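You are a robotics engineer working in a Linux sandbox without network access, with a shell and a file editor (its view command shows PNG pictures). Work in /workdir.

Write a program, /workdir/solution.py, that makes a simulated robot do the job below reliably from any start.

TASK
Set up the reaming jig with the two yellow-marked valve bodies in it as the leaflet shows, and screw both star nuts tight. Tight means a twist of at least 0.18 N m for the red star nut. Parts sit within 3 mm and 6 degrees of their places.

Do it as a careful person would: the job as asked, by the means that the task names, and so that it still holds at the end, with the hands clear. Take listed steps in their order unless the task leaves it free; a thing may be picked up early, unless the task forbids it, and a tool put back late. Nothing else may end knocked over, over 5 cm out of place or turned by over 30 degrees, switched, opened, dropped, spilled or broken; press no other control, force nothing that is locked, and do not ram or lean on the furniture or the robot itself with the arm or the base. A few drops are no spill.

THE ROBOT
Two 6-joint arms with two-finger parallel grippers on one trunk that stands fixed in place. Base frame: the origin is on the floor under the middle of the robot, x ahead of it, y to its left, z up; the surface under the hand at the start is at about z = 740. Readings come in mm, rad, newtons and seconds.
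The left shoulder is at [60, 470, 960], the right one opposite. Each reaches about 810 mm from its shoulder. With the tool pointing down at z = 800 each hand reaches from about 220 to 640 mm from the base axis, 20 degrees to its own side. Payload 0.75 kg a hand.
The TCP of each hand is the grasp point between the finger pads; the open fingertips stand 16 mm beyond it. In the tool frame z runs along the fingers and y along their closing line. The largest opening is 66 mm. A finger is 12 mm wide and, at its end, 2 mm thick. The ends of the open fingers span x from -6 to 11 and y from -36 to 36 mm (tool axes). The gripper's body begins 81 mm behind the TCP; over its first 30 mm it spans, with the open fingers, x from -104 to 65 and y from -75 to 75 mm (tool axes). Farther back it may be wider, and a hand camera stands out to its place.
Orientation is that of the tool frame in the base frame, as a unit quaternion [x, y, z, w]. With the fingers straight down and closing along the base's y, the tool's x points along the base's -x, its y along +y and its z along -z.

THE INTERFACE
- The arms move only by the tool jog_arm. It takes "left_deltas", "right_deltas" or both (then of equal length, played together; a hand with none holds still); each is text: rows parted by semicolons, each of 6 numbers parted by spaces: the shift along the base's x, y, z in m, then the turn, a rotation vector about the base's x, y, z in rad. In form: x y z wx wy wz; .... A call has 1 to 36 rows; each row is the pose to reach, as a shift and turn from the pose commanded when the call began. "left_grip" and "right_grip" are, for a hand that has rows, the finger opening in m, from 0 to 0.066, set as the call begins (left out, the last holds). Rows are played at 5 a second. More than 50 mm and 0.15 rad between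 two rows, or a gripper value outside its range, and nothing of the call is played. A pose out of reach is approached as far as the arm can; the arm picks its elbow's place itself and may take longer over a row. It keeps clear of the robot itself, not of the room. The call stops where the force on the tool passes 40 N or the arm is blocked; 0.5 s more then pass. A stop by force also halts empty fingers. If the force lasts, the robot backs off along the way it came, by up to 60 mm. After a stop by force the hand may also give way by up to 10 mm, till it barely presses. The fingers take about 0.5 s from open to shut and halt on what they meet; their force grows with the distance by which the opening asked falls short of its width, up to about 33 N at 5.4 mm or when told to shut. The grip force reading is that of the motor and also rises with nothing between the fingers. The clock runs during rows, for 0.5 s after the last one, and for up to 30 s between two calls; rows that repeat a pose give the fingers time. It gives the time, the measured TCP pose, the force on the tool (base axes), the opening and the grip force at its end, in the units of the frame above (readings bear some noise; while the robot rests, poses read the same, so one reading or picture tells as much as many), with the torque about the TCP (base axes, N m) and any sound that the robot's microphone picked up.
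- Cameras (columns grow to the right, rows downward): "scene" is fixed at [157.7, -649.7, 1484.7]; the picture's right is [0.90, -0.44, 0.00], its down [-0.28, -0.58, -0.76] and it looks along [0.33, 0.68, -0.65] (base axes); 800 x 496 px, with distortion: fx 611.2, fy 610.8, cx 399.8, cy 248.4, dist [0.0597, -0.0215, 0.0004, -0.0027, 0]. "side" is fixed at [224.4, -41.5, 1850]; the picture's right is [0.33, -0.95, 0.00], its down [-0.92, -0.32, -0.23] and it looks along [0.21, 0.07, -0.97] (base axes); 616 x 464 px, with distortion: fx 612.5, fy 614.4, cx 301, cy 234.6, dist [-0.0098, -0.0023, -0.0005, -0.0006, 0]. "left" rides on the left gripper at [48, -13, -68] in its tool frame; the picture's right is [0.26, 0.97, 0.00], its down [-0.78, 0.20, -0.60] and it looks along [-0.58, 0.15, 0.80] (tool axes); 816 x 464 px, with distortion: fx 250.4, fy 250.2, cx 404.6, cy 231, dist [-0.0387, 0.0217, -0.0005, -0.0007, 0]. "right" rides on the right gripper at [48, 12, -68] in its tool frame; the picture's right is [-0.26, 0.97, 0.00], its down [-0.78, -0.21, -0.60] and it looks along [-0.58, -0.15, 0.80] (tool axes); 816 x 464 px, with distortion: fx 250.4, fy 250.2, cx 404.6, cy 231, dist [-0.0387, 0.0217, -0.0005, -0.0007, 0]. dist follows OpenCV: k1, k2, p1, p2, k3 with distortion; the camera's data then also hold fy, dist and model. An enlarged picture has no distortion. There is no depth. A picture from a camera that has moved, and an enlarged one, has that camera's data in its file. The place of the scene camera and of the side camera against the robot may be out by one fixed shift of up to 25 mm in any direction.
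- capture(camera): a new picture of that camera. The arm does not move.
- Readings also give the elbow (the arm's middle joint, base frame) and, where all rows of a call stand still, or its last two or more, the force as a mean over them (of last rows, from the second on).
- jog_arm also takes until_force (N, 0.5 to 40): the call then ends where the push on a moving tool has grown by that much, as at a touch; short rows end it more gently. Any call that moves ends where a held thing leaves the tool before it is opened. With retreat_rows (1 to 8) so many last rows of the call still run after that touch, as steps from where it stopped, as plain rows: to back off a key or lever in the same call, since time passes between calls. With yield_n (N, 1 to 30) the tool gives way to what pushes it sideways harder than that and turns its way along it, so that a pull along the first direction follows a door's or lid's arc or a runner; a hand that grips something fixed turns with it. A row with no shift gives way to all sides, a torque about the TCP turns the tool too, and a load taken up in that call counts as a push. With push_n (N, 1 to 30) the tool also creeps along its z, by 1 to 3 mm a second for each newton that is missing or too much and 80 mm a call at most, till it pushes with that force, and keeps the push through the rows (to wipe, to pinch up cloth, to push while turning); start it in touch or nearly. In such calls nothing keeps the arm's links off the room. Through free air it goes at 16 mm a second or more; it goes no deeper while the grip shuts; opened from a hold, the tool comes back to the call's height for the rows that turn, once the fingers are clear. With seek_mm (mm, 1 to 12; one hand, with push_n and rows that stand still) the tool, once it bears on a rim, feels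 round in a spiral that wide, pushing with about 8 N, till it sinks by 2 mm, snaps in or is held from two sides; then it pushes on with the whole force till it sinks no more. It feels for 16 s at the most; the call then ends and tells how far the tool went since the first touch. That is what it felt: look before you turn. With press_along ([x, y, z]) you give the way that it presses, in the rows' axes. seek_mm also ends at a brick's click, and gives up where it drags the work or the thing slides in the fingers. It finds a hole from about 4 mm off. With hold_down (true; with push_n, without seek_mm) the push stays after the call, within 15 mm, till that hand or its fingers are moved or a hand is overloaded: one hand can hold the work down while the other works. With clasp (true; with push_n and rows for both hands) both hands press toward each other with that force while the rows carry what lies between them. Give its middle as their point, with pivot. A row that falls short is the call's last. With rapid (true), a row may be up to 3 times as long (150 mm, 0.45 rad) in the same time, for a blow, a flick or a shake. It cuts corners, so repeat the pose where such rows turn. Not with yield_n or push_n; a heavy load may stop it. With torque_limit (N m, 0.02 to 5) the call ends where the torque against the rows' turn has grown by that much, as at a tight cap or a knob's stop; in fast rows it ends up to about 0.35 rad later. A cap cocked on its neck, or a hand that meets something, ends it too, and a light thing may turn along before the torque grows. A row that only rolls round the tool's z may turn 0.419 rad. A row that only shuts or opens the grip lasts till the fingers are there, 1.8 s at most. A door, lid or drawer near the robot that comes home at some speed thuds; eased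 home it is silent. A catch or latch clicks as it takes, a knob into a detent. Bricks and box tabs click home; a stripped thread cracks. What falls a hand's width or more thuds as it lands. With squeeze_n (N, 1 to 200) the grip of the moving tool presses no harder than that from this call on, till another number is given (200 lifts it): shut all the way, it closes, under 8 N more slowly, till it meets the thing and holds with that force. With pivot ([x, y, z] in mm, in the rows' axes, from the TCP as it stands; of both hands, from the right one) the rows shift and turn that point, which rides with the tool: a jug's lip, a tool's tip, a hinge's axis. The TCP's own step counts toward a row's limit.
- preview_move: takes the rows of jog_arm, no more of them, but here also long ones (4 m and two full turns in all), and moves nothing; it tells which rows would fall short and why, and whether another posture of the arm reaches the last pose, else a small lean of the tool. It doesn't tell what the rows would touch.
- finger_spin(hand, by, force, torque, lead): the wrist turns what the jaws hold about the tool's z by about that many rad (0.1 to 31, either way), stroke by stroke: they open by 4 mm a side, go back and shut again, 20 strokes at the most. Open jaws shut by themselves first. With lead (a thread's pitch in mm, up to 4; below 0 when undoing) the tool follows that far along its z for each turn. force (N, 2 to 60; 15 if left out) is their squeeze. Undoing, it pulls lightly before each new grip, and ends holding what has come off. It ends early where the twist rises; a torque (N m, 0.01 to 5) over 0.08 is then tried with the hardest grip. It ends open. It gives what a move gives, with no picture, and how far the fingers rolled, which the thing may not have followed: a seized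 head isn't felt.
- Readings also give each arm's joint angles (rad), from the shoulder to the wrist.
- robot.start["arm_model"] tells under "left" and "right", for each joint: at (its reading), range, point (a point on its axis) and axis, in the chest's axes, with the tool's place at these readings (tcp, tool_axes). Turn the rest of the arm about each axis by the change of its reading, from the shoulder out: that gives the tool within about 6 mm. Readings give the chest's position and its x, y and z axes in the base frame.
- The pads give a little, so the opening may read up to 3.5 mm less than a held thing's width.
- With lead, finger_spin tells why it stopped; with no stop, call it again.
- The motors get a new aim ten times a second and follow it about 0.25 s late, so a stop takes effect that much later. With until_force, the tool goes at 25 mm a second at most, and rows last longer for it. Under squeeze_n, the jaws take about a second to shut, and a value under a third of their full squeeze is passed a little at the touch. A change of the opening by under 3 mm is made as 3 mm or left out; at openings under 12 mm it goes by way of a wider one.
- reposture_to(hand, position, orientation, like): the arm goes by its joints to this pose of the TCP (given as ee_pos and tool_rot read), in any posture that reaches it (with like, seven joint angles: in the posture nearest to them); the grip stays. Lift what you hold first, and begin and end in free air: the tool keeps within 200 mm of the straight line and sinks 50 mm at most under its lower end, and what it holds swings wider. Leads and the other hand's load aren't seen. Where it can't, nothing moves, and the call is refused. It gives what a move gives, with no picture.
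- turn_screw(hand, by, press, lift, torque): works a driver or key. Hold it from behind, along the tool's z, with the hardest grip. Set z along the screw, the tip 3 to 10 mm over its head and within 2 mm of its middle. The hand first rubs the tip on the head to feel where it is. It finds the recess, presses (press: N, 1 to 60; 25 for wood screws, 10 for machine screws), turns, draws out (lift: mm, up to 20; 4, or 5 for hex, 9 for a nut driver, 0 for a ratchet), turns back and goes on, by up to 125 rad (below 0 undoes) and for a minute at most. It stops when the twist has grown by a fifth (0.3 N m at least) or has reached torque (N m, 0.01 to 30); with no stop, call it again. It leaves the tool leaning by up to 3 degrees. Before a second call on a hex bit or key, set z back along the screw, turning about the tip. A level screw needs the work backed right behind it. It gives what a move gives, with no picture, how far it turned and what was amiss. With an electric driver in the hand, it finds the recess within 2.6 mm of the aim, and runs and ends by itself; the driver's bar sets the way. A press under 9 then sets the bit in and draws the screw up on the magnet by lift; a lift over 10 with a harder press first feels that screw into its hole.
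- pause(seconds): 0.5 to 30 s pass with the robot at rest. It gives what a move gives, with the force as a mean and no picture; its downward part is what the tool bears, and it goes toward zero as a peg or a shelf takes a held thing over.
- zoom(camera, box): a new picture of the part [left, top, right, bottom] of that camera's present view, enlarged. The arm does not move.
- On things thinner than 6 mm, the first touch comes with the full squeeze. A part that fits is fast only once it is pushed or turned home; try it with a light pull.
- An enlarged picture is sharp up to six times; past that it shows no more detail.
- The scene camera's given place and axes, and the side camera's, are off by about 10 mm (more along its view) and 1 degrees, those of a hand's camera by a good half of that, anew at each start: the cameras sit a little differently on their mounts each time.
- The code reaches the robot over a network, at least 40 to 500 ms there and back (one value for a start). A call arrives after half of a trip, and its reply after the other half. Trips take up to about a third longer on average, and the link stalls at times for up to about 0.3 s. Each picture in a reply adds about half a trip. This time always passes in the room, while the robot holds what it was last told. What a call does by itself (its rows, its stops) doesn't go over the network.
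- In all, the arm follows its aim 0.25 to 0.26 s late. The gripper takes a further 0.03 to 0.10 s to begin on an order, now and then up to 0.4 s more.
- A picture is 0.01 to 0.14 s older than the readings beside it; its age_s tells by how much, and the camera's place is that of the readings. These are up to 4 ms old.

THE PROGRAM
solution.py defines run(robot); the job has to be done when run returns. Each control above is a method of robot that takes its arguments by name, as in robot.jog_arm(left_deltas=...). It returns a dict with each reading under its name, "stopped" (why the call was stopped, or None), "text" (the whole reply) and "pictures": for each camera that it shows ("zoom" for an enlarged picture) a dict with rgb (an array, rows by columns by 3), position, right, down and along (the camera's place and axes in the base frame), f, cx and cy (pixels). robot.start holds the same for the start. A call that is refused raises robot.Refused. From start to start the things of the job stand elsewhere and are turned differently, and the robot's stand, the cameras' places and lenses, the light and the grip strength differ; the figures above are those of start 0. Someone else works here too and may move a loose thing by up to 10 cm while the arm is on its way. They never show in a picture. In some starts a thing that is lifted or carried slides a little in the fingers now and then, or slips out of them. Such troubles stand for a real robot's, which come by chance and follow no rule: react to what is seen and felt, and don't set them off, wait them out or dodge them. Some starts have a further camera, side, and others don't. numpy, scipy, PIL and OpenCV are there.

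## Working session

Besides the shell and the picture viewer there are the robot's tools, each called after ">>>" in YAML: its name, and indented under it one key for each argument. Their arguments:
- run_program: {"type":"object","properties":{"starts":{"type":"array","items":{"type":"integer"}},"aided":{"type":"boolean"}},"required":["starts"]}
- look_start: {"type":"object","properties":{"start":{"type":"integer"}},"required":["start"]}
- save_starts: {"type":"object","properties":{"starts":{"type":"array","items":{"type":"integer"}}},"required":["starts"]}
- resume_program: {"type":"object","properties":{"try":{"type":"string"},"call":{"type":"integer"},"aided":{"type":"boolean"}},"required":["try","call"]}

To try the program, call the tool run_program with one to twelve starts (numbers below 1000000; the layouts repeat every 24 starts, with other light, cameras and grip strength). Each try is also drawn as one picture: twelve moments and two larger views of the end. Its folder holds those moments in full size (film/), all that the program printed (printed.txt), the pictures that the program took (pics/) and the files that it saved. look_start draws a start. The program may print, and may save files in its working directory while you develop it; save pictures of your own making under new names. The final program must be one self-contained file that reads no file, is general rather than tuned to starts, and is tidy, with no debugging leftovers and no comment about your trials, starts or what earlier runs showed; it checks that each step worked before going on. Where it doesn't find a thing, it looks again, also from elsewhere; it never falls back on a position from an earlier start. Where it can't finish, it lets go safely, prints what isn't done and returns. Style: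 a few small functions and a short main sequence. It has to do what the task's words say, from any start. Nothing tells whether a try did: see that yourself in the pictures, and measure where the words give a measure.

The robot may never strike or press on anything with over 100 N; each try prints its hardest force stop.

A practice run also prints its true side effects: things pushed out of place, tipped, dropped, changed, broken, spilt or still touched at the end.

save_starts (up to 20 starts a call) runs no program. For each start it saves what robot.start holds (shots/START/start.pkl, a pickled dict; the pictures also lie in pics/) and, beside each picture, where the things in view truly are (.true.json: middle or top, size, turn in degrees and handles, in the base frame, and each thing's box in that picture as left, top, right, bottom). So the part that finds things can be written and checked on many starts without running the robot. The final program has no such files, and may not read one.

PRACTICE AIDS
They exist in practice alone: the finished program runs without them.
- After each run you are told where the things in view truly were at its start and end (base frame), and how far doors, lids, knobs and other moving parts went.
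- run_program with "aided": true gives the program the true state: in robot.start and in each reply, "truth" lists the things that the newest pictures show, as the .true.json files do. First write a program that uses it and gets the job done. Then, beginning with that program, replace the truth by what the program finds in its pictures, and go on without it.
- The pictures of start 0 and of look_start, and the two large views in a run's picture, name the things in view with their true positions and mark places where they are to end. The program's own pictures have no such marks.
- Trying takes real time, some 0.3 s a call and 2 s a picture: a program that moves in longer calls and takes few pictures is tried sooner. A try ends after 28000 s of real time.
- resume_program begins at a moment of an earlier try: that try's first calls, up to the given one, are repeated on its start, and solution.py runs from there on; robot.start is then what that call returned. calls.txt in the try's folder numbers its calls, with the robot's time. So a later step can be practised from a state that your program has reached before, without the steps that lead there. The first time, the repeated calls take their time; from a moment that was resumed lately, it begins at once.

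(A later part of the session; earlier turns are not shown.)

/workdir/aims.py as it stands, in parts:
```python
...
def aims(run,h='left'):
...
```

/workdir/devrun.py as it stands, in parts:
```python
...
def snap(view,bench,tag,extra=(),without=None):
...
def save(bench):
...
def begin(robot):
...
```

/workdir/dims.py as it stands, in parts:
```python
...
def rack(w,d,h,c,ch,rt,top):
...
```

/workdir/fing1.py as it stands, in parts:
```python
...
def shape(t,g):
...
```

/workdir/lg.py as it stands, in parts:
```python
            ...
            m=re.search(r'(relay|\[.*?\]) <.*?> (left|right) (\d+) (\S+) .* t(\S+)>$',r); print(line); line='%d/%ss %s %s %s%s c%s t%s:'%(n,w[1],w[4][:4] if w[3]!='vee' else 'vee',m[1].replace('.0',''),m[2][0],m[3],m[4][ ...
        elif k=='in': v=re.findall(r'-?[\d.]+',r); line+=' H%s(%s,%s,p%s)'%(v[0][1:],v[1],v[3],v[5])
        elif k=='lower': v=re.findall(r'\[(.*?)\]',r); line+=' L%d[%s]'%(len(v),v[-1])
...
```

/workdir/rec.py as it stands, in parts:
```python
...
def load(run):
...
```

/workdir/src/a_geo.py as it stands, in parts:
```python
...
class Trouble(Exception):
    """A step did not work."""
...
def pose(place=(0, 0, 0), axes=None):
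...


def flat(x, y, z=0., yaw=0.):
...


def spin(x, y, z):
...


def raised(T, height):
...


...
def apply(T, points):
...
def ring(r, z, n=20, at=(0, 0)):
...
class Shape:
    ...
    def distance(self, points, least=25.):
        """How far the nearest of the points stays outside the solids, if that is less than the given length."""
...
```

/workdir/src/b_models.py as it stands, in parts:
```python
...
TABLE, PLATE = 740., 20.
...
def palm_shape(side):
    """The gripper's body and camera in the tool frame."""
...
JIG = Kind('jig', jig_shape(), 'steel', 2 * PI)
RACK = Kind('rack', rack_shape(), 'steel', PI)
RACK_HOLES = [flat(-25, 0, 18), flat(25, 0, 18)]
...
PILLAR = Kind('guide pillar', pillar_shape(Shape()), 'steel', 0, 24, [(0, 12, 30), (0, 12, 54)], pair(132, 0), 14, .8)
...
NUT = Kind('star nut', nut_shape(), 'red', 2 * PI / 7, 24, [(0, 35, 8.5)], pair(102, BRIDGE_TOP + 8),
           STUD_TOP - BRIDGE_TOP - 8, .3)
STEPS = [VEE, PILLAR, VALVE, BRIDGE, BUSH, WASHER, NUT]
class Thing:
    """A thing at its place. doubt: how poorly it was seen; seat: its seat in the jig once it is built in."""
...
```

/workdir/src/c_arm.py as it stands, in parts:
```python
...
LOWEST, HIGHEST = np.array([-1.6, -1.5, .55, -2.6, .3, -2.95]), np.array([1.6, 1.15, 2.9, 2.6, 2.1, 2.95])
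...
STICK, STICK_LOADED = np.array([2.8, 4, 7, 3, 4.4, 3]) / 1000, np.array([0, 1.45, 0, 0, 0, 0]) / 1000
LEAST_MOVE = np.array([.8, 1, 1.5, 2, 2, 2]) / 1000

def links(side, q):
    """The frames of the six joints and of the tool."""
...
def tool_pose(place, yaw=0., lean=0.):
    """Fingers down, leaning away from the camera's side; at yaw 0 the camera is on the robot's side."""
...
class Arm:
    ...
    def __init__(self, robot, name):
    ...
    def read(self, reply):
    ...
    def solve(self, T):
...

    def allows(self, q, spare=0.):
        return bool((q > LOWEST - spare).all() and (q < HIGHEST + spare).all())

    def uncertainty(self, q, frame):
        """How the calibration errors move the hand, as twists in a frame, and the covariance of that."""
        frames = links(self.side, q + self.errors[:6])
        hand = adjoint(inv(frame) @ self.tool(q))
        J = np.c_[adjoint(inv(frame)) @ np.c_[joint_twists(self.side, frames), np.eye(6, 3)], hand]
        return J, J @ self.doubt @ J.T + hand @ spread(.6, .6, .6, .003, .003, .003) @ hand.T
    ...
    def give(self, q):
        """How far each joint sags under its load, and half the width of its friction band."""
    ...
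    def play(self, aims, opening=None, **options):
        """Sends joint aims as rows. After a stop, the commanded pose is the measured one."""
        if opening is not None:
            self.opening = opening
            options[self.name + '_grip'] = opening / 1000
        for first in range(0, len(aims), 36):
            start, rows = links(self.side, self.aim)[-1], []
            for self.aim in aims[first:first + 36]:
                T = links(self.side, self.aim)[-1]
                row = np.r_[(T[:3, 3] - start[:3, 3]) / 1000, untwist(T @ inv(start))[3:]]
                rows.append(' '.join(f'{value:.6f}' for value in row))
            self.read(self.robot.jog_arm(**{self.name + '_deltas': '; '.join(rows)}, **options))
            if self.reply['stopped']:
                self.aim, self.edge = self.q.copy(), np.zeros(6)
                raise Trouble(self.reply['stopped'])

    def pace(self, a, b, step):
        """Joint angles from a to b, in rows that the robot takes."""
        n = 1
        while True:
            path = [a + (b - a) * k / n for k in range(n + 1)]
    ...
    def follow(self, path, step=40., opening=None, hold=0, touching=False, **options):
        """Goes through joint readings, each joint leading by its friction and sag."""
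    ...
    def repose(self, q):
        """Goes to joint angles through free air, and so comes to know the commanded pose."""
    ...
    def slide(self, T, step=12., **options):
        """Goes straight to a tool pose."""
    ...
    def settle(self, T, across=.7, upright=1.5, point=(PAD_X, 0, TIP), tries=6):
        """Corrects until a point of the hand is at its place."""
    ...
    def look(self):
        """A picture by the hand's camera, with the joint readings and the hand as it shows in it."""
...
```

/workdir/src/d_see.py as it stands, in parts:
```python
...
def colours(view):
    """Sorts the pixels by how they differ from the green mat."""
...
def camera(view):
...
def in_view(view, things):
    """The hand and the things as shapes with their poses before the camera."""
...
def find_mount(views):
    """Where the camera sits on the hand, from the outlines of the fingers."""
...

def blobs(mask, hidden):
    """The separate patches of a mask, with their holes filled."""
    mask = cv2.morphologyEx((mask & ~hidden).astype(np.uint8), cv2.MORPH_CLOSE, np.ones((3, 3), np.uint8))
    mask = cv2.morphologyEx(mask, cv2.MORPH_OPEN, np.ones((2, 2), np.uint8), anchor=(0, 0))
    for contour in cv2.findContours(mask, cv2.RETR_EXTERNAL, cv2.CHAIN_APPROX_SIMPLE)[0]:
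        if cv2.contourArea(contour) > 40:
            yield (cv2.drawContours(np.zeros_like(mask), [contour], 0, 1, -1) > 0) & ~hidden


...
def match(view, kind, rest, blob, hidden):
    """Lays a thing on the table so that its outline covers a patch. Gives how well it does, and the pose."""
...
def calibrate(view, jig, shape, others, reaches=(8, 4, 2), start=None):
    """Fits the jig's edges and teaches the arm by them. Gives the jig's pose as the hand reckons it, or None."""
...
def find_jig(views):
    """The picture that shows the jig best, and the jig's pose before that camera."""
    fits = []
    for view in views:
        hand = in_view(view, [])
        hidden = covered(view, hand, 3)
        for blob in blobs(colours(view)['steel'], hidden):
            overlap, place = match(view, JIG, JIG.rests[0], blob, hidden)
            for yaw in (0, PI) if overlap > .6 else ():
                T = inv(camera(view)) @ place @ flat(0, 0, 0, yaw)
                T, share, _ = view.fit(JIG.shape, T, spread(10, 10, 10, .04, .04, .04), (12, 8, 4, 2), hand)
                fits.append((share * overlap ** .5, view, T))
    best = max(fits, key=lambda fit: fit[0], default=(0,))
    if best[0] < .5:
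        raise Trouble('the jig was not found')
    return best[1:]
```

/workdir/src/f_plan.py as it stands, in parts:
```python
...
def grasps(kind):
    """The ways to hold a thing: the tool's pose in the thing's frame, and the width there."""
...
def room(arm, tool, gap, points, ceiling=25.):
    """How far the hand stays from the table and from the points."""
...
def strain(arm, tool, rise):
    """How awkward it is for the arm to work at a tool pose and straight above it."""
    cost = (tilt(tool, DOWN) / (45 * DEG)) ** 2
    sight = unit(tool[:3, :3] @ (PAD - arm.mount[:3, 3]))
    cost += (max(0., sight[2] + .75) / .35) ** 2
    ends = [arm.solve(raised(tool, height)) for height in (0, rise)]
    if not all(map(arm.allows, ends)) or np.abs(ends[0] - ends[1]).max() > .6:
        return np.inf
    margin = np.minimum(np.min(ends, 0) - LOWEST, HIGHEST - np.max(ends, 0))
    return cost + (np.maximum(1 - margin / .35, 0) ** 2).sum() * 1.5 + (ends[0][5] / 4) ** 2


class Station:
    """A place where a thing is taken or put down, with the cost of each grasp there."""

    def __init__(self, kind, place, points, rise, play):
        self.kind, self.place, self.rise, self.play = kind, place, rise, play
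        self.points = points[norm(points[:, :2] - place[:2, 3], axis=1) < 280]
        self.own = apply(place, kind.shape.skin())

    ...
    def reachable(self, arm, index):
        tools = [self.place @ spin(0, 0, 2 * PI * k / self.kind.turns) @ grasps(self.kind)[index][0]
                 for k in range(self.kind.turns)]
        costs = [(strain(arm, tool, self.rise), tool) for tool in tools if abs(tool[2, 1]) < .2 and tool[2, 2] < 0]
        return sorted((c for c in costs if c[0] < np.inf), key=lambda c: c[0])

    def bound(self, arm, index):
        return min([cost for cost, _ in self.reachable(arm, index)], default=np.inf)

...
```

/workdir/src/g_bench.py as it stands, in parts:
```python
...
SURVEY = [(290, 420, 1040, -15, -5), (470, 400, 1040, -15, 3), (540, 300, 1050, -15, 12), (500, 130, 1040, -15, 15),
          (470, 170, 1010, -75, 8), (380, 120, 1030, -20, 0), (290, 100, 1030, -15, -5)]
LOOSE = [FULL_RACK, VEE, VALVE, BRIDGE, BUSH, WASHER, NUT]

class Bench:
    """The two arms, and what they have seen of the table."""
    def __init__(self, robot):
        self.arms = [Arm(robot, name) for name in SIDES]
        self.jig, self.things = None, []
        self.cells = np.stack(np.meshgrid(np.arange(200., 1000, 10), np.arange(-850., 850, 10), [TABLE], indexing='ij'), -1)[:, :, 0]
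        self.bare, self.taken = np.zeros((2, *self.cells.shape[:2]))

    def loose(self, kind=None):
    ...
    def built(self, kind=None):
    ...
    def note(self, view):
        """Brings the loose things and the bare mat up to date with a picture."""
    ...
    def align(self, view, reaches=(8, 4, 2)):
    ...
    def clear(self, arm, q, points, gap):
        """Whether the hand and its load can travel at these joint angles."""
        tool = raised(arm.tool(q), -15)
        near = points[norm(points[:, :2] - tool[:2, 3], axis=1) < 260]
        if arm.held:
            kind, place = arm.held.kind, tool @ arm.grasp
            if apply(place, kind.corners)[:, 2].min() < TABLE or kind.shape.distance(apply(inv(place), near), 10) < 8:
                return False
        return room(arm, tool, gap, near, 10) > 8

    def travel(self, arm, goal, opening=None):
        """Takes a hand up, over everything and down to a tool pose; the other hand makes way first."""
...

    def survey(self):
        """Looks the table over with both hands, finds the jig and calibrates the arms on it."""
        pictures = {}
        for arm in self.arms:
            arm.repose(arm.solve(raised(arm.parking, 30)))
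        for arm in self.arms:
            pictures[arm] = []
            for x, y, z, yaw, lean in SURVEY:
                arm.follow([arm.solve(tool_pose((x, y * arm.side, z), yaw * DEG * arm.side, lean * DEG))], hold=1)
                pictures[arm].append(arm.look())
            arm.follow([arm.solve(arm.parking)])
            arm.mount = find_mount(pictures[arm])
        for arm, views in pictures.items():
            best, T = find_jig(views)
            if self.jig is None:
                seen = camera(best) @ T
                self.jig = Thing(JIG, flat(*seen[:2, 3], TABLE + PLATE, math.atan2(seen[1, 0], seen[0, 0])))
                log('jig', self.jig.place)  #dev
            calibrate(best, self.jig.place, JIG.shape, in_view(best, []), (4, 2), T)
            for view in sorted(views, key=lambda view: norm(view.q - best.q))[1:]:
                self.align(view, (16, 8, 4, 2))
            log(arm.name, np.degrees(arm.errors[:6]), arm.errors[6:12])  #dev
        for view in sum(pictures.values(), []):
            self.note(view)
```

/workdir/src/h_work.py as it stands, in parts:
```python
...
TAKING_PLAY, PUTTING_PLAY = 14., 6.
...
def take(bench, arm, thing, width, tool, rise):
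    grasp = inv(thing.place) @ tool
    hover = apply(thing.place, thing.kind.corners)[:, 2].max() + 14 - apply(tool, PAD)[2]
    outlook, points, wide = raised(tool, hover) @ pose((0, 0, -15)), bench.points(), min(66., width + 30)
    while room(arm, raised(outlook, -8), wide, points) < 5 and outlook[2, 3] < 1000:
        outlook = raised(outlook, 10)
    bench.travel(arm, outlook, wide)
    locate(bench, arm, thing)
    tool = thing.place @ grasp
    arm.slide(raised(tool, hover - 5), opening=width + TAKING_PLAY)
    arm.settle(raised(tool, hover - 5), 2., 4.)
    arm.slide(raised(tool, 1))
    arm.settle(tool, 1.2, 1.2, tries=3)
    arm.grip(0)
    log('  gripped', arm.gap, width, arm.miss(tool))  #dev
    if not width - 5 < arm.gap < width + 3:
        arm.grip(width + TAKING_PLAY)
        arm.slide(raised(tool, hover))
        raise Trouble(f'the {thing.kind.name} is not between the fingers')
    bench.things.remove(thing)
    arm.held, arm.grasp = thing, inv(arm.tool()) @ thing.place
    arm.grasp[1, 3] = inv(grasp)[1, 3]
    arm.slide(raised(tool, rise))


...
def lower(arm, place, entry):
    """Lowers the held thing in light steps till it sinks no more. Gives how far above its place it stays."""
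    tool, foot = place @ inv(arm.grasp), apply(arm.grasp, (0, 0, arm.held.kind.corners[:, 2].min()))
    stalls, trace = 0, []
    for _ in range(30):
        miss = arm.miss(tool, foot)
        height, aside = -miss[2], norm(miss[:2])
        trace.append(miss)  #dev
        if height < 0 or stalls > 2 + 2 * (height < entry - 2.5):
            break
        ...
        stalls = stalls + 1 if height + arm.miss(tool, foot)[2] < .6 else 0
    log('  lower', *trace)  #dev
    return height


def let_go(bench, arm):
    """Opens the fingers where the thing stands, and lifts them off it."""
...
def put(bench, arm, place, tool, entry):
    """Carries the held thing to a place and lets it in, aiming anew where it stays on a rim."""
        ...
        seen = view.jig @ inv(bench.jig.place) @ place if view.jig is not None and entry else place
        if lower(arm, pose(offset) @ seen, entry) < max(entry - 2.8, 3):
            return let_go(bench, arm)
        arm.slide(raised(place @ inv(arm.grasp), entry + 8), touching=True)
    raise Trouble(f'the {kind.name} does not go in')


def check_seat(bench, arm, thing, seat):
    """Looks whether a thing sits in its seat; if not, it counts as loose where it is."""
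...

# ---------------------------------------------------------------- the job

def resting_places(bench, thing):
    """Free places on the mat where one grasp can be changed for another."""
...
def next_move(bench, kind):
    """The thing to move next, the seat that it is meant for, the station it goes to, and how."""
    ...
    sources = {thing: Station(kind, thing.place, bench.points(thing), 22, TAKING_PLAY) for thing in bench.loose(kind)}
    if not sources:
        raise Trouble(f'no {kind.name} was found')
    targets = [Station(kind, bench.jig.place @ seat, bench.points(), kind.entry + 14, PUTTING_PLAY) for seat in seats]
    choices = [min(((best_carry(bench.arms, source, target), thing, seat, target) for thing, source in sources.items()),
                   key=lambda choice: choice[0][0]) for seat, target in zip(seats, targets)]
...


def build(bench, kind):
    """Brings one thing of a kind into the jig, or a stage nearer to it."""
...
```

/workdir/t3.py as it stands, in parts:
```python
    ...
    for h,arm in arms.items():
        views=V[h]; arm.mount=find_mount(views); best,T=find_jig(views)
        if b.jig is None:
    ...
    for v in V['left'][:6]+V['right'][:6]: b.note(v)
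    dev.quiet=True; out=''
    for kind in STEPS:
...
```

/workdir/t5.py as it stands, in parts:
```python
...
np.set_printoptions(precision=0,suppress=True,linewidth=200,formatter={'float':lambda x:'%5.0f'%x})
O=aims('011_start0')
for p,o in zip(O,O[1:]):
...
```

View /workdir/view/a.png

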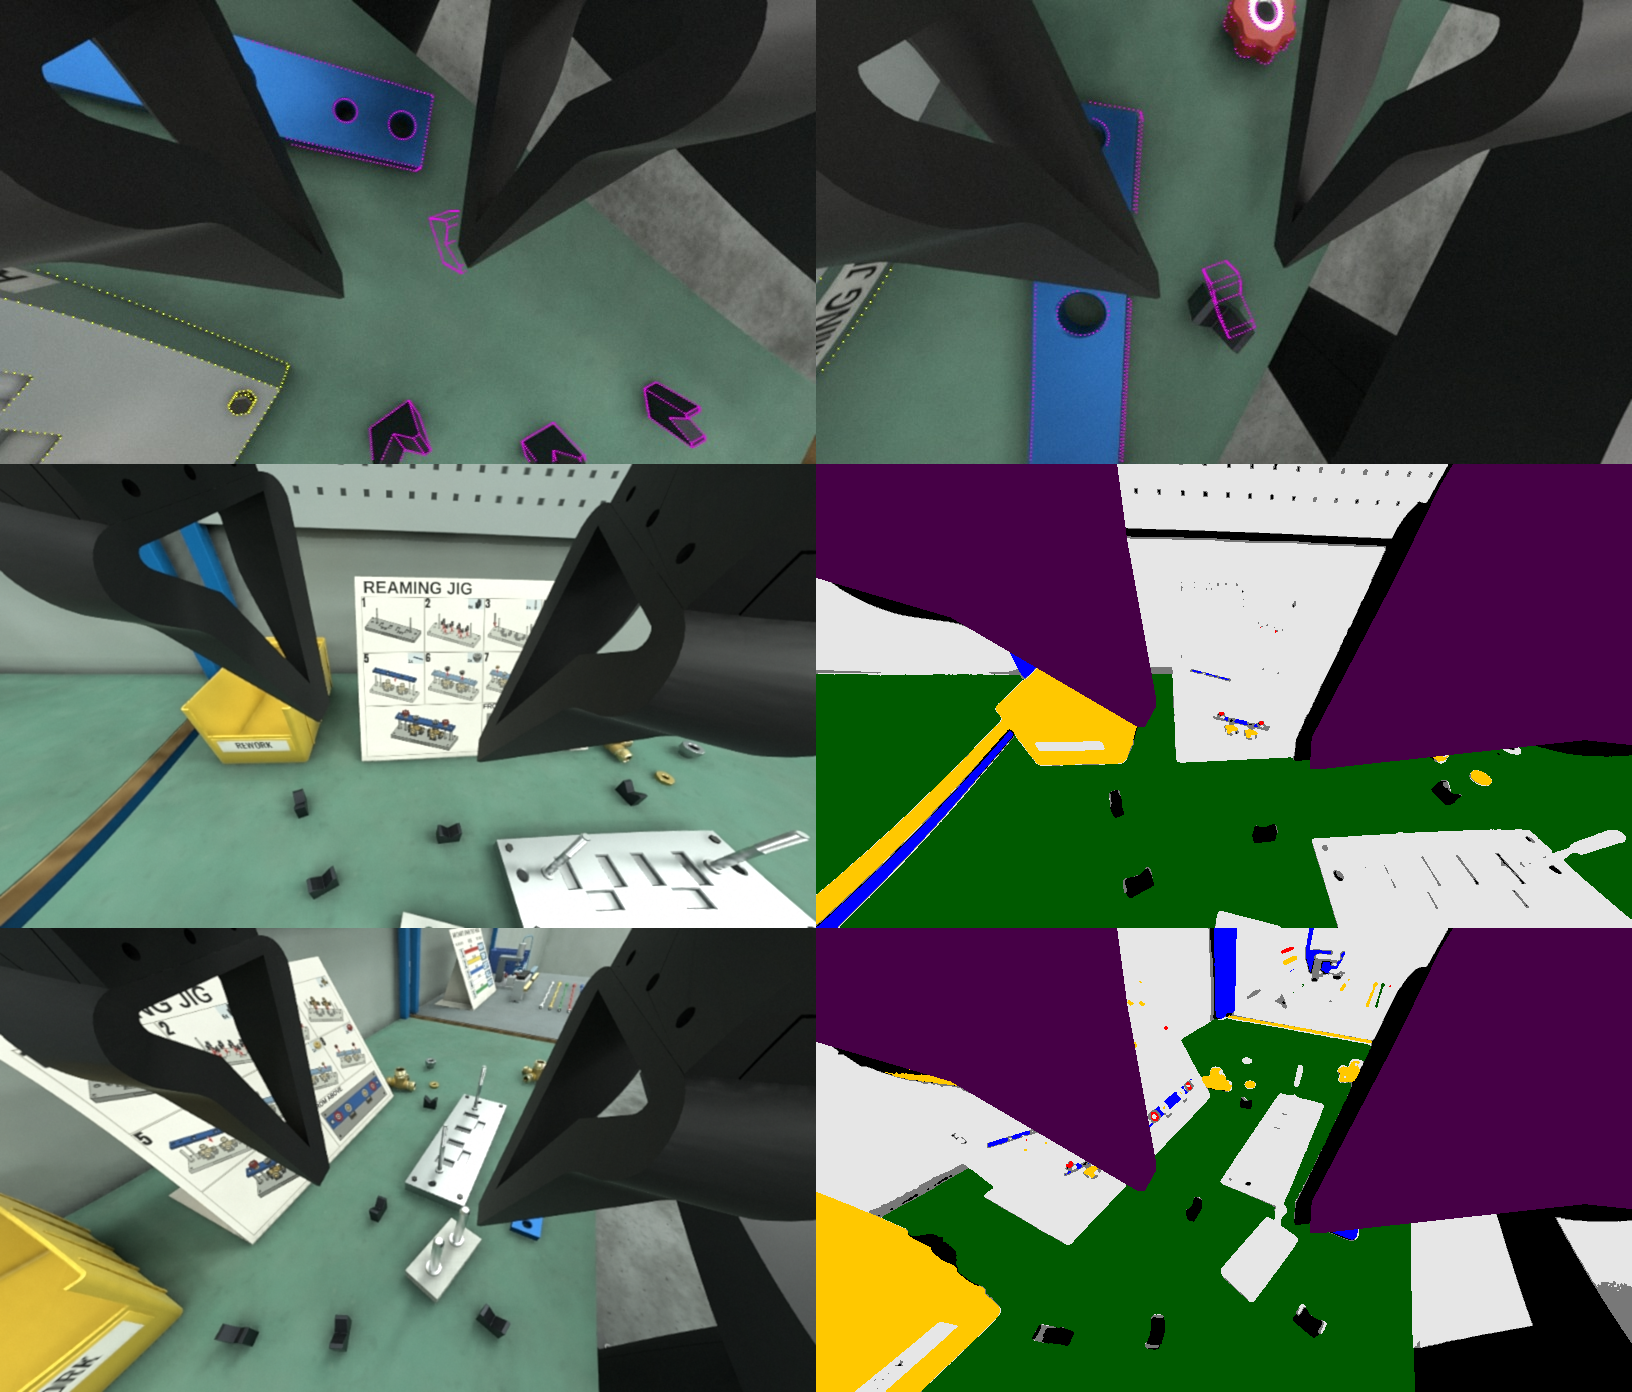

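```bash
cd /workdir; awk '$1>=99 && $1<=118' runs/013_start3/log.txt | grep settle; python - <<'E'
from aims import *
np.set_printoptions(precision=2,suppress=True,linewidth=200)
for o in aims('013_start3','right'):
    if 33<o[0]<36 or 100<o[0]<118: print(o[0],o[1],o[2])
E
```

```text
 106   171    settle [-35.4 15.7 -14.1]
 107   172    settle [-30.6 16.2 -11.2]
 108   174    settle [-30.4 13.2 -12.4]
 109   175    settle [-29.6 12.7 -9.1]
 110   176    settle [-22.0 16.0 -4.9]
 111   178    settle [-22.3 11.6 -6.1]
 113   180    settle [-22.8 9.2 -5.3]
 114   181    settle [-16.2 11.9 -2.1]
 115   182    settle [-18.8 9.5 -3.8]
34 [ 1.34  0.99  1.02 -0.76  0.46 -2.13] [ 1.29  0.94  1.1  -0.75  0.49 -2.02]
102 [0.74 0.6  1.75 0.9  1.06 0.97] [0.65 0.56 1.76 0.85 1.08 1.09]
103 [0.74 0.65 1.75 0.92 1.03 0.91] [0.65 0.61 1.76 0.87 1.05 1.05]
105 [0.77 0.7  1.74 0.95 1.   0.89] [0.68 0.66 1.75 0.91 1.01 1.03]
106 [0.77 0.71 1.73 0.96 1.   0.89] [0.68 0.66 1.75 0.92 1.01 1.02]
107 [0.78 0.71 1.73 0.96 1.   0.88] [0.69 0.66 1.75 0.92 1.01 1.02]
108 [0.78 0.71 1.73 0.97 1.   0.88] [0.69 0.67 1.75 0.92 1.01 1.02]
109 [0.79 0.72 1.73 0.97 1.   0.87] [0.69 0.68 1.75 0.93 1.01 1.01]
110 [0.79 0.72 1.75 0.98 1.   0.87] [0.7  0.68 1.77 0.93 1.01 1.  ]
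111 [0.8  0.73 1.73 0.98 1.   0.87] [0.71 0.68 1.75 0.93 1.01 1.  ]
112 [0.8  0.77 1.72 1.   0.99 0.83] [0.71 0.72 1.75 0.95 0.99 0.96]
113 [0.8  0.78 1.71 1.   0.99 0.82] [0.71 0.73 1.74 0.96 0.99 0.96]
114 [0.8  0.78 1.73 1.   0.99 0.82] [0.71 0.73 1.75 0.96 0.99 0.95]
115 [0.8  0.78 1.71 1.   0.99 0.82] [0.71 0.73 1.75 0.96 0.99 0.95]
116 [0.8  0.78 1.71 1.   0.99 0.82] [0.72 0.73 1.74 0.96 0.99 0.95]
117 [0.8  0.78 1.71 1.   0.99 0.82] [0.72 0.73 1.74 0.96 0.99 0.95]
```

```bash
cd /workdir; python - <<'E'
from rec import *
import collections,re
L=load('013_start3')
for n in (33,34):
    name,k,r=L[n]; print(n,name,len(k.get('right_deltas','').split(';')),r['stopped']); print('\n'.join(l[:400] for l in r['text'].split('\n') if not re.match(r'(left|right)_|chest|t:',l)))
c=collections.Counter()
for run in ('013_start3','013_start0','011_start0'):
  for name,k,r in load(run)[1:]:
    for l in r.get('text','').split('\n'):
        if not re.match(r'(left|right)_|chest|t:',l): c[re.sub(r'-?[\d.]+','#',l)[:230]]+=1
for k,v in c.items(): print(v,k)
print(L[34][2].keys())
E
```

```text
33 jog_arm 31 None
right hand out of reach, approached as far as the arm can: row 30 (row 30: the arm would meet the robot's body; short by 8.0 mm and 0.035 rad)
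right joints allow a turn about the tool's z of: [0.0, -1.047]
34 jog_arm 1 None
right joints allow a turn about the tool's z of: [0.0, -1.047]
340 left joints allow a turn about the tool's z of: [#, #]
85 taken
48 right joints allow a turn about the tool's z of: [#, #]
1 right hand out of reach, approached as far as the arm can: row # (row #: the arm would meet the robot's body; short by # mm and # rad)
1 stops so far: #, the hardest at # N
1 stopped in row # (left hand): the force on the tool passed its limit at # N (the readings are from after the stop); the commanded pose is now the measured one
1 stopped in row # (left hand): the held thing left the tool; the commanded pose is now the measured one
dict_keys(['stopped', 'text', 't', 'left_ee_pos', 'left_tool_rot', 'left_wrist_force', 'left_mean force', 'left_wrist_torque', 'left_finger_gap', 'left_grasp_force', 'left_joint angles', 'left_elbow', 'right_ee_pos', 'right_tool_rot', 'right_wrist_force', 'right_mean force', 'right_wrist_torque', 'right_finger_gap', 'right_grasp_force', 'right_joint angles', 'right_elbow', "right joints allow a turn about the tool's z of", 'chest position', 'chest axes', 'pictures'])
```

```bash
cd /workdir; python - <<'E'
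from devrun import *
np.set_printoptions(precision=0,suppress=True)
q=np.array([1.34,.99,1.02,-.76,.46,-2.13]); F=links(-1,q); print([f[:3,3] for f in F[2:]]); P=apply(F[-1],np.concatenate(palm_shape(-1).corners)); print(P[norm(P[:,:2],axis=1).argmin()],P[:,0].min())
s=open('src/c_arm.py').read()
s=s.replace('''                raise Trouble(self.reply['stopped'])
''','''                raise Trouble(self.reply['stopped'])
            if 'out of reach' in self.reply['text']:
                self.aim, self.edge = self.q - self.give(self.q)[0], np.zeros(6)
                self.repose(self.aim)
                raise Trouble('the arm fell short')
''')
s=s.replace('''    def allows(self, q, spare=0.):
        return bool((q > LOWEST - spare).all() and (q < HIGHEST + spare).all())
''','''    def allows(self, q, spare=0.):
        return bool((q > LOWEST - spare).all() and (q < HIGHEST + spare).all())

    def off_trunk(self, tool):
        """Whether the hand and the wrist keep off the robot's trunk."""
        points = apply(tool, np.concatenate(palm_shape(self.side).corners))
        return norm(points[:, :2], axis=1).min() > TRUNK
''')
s=s.replace("LEAST_MOVE = ","TRUNK = 185.\nLEAST_MOVE = ")
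open('src/c_arm.py','w').write(s)

s=open('src/f_plan.py').read()
s=s.replace("    if not all(map(arm.allows, ends)) or np.abs(ends[0] - ends[1]).max() > .6:","    if not all(map(arm.allows, ends)) or np.abs(ends[0] - ends[1]).max() > .6 or not arm.off_trunk(tool @ pose((0, 0, -20))):")
s=s.replace('''    def __init__(self, kind, place, points, rise, play):
        self.kind, self.place, self.rise, self.play = kind, place, rise, play''','''    def __init__(self, kind, place, points, rise, play, sweep=(0,)):
        self.kind, self.place, self.rise, self.play, self.sweep = kind, place, rise, play, sweep''')
old=s[s.index("        tools = [self.place @ spin"):s.index("    def bound(")]
new='''        turns = self.kind.turns
        tools = [self.place @ spin(0, 0, 2 * PI * k / turns) @ grasps(self.kind)[index][0] for k in range(turns)]
        costs = [strain(arm, tool, self.rise) if abs(tool[2, 1]) < .3 and tool[2, 2] < 0 else np.inf for tool in tools]
        costs = np.mean([np.roll(costs, k) for k in self.sweep], 0)
        return [(costs[k], tools[k]) for k in np.argsort(costs) if costs[k] < np.inf]

'''
s=s.replace(old,new)
open('src/f_plan.py','w').write(s)

s=open('src/d_see.py').read()
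s=s.replace("for blob in blobs(colours(view)['steel'], hidden):","for blob in blobs(colours(view)['steel'], hidden, 9):")
s=s.replace("def blobs(mask, hidden):","def blobs(mask, hidden, neck=3):")
s=s.replace("np.ones((2, 2), np.uint8), anchor=(0, 0))","np.ones((neck, neck), np.uint8))")
s=s.replace('''    best = max(fits, key=lambda fit: fit[0], default=(0,))
    if best[0] < .5:
        raise Trouble('the jig was not found')
    return best[1:]''','''    score, view, T = max(fits, key=lambda fit: fit[0], default=(0, None, None))
    log('  jig score', score)  #dev
    return (view, T) if score > .55 else None''')
s=s.replace('"""The picture that shows the jig best, and the jig\'s pose before that camera."""','"""The picture that shows the jig best and the jig\'s pose before that camera, or None."""')
open('src/d_see.py','w').write(s)

s=open('src/g_bench.py').read()
s=s.replace("        return room(arm, tool, gap, near, 10) > 8","        return room(arm, tool, gap, near, 10) > 8 and arm.off_trunk(tool)")
s=s[:s.index("    def survey(self):")]+'''    def calibrate(self, arm):
        """Looks the table over from high up until the jig shows, and calibrates the arm on it."""
        views = []
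        for shift, swing in SURVEY_CHANGES:
            for x, y, z, yaw, lean in SURVEY:
                tool = tool_pose((x + shift, y * arm.side, z), (yaw + swing) * DEG * arm.side, lean * DEG)
                arm.follow([np.clip(arm.solve(tool), LOWEST - .15, HIGHEST)], hold=1)
                views.append(arm.look())
            arm.follow([arm.solve(arm.parking)])
            arm.mount = find_mount(views)
            found = find_jig(views)
            if found:
                break
        else:
            raise Trouble('the jig was not found')
        best, T = found
        if self.jig is None:
            seen = camera(best) @ T
            self.jig = Thing(JIG, flat(*seen[:2, 3], TABLE + PLATE, math.atan2(seen[1, 0], seen[0, 0])))
            log('jig', self.jig.place)  #dev
        calibrate(best, self.jig.place, JIG.shape, in_view(best, []), (4, 2), T)
        for view in sorted(views, key=lambda view: norm(view.q - best.q))[1:]:
            self.align(view, (16, 8, 4, 2))
        log(arm.name, np.degrees(arm.errors[:6]), arm.errors[6:12])  #dev
        return views

    def survey(self):
        for arm in self.arms:
            arm.repose(arm.solve(raised(arm.parking, 30)))
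        for view in [view for arm in self.arms for view in self.calibrate(arm)]:
            self.note(view)

    def look_at(self, spot, swing=0., height=230.):
        """Looks down on a spot of the table with the nearer hand, turned by an angle from its outward direction."""
        arm = self.arms[int(spot[1] < 0)]
        outward = math.atan2(spot[1] - 470 * arm.side, spot[0] - 60) + swing
        tool = flat(*spot[:2], TABLE + height, outward) @ tool_pose((-.3 * height, 0, 0), 0, 5 * DEG)
        self.travel(arm, arm.tool(np.clip(arm.solve(tool), LOWEST, HIGHEST)), 66.)
        dev.snap(self.look(arm), self, 'search')  #dev
        return  #dev
        self.look(arm)

    def search(self, kind, near):
        """Looks for missing things of a kind, first near a spot and then all over the table."""
        jig = self.jig.place[:3, 3]
        spots = [(near, 0, 200), (near, .8, 230), (near, -.8, 230), (near + (-90, 0, 0), 0, 260)]
        spots += [(jig + (x, y, 0), swing, 280) for swing in (0, .6, -.6) for y in np.array([330, 110, -110, -330]) * (np.sign(near[1]) or 1)
                  for x in (-150, 90)]
        for spot, swing, height in spots:
            if len(self.loose(kind) + self.built(kind)) >= len(kind.seats):
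                return
            try:
                self.look_at(np.maximum(spot, (330, -700, 0)), swing, height)
            except Trouble as trouble:
                log('NOTE', trouble)  #dev
                continue
'''
s=s.replace("LOOSE = [","SURVEY_CHANGES = [(0, 0), (40, -25), (-30, 20)]\nLOOSE = [")
open('src/g_bench.py','w').write(s)

s=open('src/h_work.py').read()
a=s.index("    stalls, trace = 0, []"); b=s.index("    log('  lower', *trace)")
s=s[:a]+'''    stalls = 0
    trace = []  #dev
    for _ in range(30):
        miss = arm.miss(tool, foot)
        height, inside = -miss[2], -miss[2] < entry - 2.5
        trace.append(miss)  #dev
        if height < 0 or stalls > (1, 2, 4)[(entry > 0) + inside]:
            break
        if height > entry + 4.5 or (entry and height > entry + 1 and norm(miss[:2]) > .9 and not stalls):
            level = max(min(entry + 3, height), height - 7)
        else:
            level = max(height - (6 if height < entry - 6 and not stalls else 3.2 + stalls / 2), -3)
        shift = (ring(1.2, 0, 3)[stalls % 3] * (stalls > 0) - miss * (.6, .6, 0)) * inside
        arm.slide(pose(shift) @ raised(tool, level), touching=level < entry + 1 or stalls > 0)
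        stalls = stalls + 1 if level < height - 2 and height + arm.miss(tool, foot)[2] < .6 else 0
'''+s[b:]
s=s.replace('''    tool = thing.place @ grasp
    arm.slide(raised(tool, hover - 5), opening''','''    tool = thing.place @ grasp
    if room(arm, tool, width + TAKING_PLAY, bench.points(thing)) < -1:
        raise Trouble(f'something is in the way of the {thing.kind.name}')
    arm.slide(raised(tool, hover - 5), opening''')
s=s.replace('''    arm.slide(raised(tool, 1))
    arm.settle(tool, 1.2, 1.2, tries=3)''','''    if norm(arm.miss(tool)[:2]) > 5:
        raise Trouble('the hand does not come to its place')
    arm.slide(raised(tool, 1))
    arm.settle(tool, 1.2, 1.2, tries=3)''')
s=s.replace('''        if lower(arm, pose(offset) @ seen, entry) < max(entry - 2.8, 3):
            return let_go(bench, arm)
''','''        if not entry and kind.shape.distance(apply(inv(place), bench.points())) < 5:
            raise Trouble('the place is not free')
        if lower(arm, pose(offset) @ seen, entry) < max(entry - 2.8, 3):
            return
''')
s=s.replace('''    if not sources:
        raise Trouble(f'no {kind.name} was found')
    targets = [Station(kind, bench.jig.place @ seat, bench.points(), kind.entry + 14, PUTTING_PLAY) for seat in seats]''','''    if not sources:
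        raise Trouble(f'no {kind.name} was found')
    sweep = range(7) if kind is NUT else (0,)
    targets = [Station(kind, bench.jig.place @ seat, bench.points(), kind.entry + 14, PUTTING_PLAY, sweep) for seat in seats]''')
a=s.index("def build(")
s=s[:a]+'''def set_down(bench, arm):
    """Puts the held thing on a free place."""
    kind, points = arm.held.kind, bench.points()
    if kind is PILLAR:
        places = [rack.place @ hole for rack in bench.loose(RACK) for hole in RACK_HOLES] + [bench.jig.place @ seat for seat in kind.seats]
        places = [place for place in places if all(norm(place[:2, 3] - other.place[:2, 3]) > 15 for other in bench.things if other.kind is kind)]
    else:
        places = [place @ spin(0, 0, 2 * PI * k / kind.turns) for place in resting_places(bench, arm.held) for k in range(kind.turns)]
    if kind is PILLAR:
        places = [place @ spin(0, 0, PI * k / 6) for place in places for k in range(12)]
    for place in sorted(places, key=lambda place: strain(arm, place @ inv(arm.grasp), 28)):
        tool = place @ inv(arm.grasp)
        if strain(arm, tool, 28) < np.inf and room(arm, tool, arm.gap + PUTTING_PLAY, points) > 2:
            put(bench, arm, place, tool, kind.entry * (kind is PILLAR))
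            return let_go(bench, arm)
    raise Trouble(f'no place for the {kind.name}')


def recover(bench):
    """After a failed move: frees the hands and lifts them."""
    for arm in bench.arms:
        if arm.held and (arm.gap < 5 or 'left the tool' in str(arm.reply['stopped'])):
            log('NOTE lost', arm.tool() @ arm.grasp)  #dev
            bench.last, arm.held = arm.tool()[:3, 3], None
        if arm.held:
            arm.slide(raised(arm.tool(), 10), touching=True)
            set_down(bench, arm)


def build(bench, kind):
    """Brings one thing of a kind into the jig, or a stage nearer to it."""
    recover(bench)
    bench.search(kind, bench.last)
    thing, seat, target, (cost, arm, width, take_at, put_at) = next_move(bench, kind)
    log('MOVE', kind.name, thing.place, 'relay' if seat is None else seat[:2, 3], target.place, arm.name, width, cost, take_at, put_at)  #dev
    bench.last = thing.middle
    take(bench, arm, thing, width, take_at, 22)
    if kind is NUT and seat is not None:
        return screw_on(bench, arm, seat, target.place, put_at)
    put(bench, arm, target.place, put_at, kind.entry if seat is not None or kind is PILLAR else 0)
    let_go(bench, arm)
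    if seat is not None:
        check_seat(bench, arm, thing, seat)
'''
s=s.replace("# ---------------------------------------------------------------- the job",'''# ---------------------------------------------------------------- the star nuts

def stroke_range(arm, place, grasp, points):
    """How far each way a hand can go round a nut's axis."""
    ends = []
    for step in (-10 * DEG, 10 * DEG):
        yaw, q = 0., arm.solve(place @ grasp)
        while True:
            tool = place @ spin(0, 0, yaw + step) @ grasp
            q, last = arm.solve(tool), q
            if not arm.allows(q) or np.abs(q - last).max() > .5 or room(arm, tool, 50, points, 6) < 5:
                break
            yaw += step
        ends.append(yaw)
    return ends


def swing(arm, place, grasp, start, end, **options):
    yaws = np.linspace(start, end, math.ceil(abs(end - start) / .12) + 1)[1:]
    arm.follow([arm.solve(place @ spin(0, 0, yaw) @ grasp) for yaw in yaws], **options)


def screw_on(bench, arm, seat, place, tool):
    put(bench, arm, place, tool, NUT.entry)


# ---------------------------------------------------------------- the job''')
open('src/h_work.py','w').write(s)
s=open('src/g_bench.py').read()
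s=s.replace("self.jig, self.things = None, []","self.jig, self.things, self.last = None, [], np.array([450., 0, TABLE])")
open('src/g_bench.py','w').write(s)
E
cat > solution.py <<'E'
import sys; sys.path[:0]=['/workdir','/workdir/src']
from devrun import *
def run(robot):
    robot,bench=begin(robot)
    try:
        if bench is None:
            bench=Bench(robot); bench.survey()
        for kind in STEPS[:6]:
            for n in range(len(kind.seats)*2+4):
                if len(bench.built(kind))==len(kind.seats): break
                save(bench)
                try: build(bench,kind)
                except Trouble as e: log('TROUBLE',e)
            else: break
        save(bench)
    except Exception: log(traceback.format_exc()[-400:])
E
sed -i "s/dev.quiet=True; out=''/b.last=np.zeros(3); out=''/" t3.py; sed -i 's/best,T=find_jig(views)/best,T=find_jig(views)/' t3.py; python t3.py 2>&1 | tail -5
```

```text
[array([ 125., -194., 1074.]), array([187.,  71., 947.]), array([187.,  71., 947.]), array([187.,  71., 947.]), array([277., 188., 812.])]
[127.  51. 941.] 126.88767488042086
    t=time.time(); thing,seat,target,(cost,arm,width,A,B)=next_move(b,kind); thing.place=target.place; thing.seat=seat
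                                                          ~~~~~~~~~^^^^^^^^
  File "/workdir/src/h_work.py", line 202, in next_move
    raise Trouble(f'no {kind.name} was found')
a_geo.Trouble: no valve body was found
```

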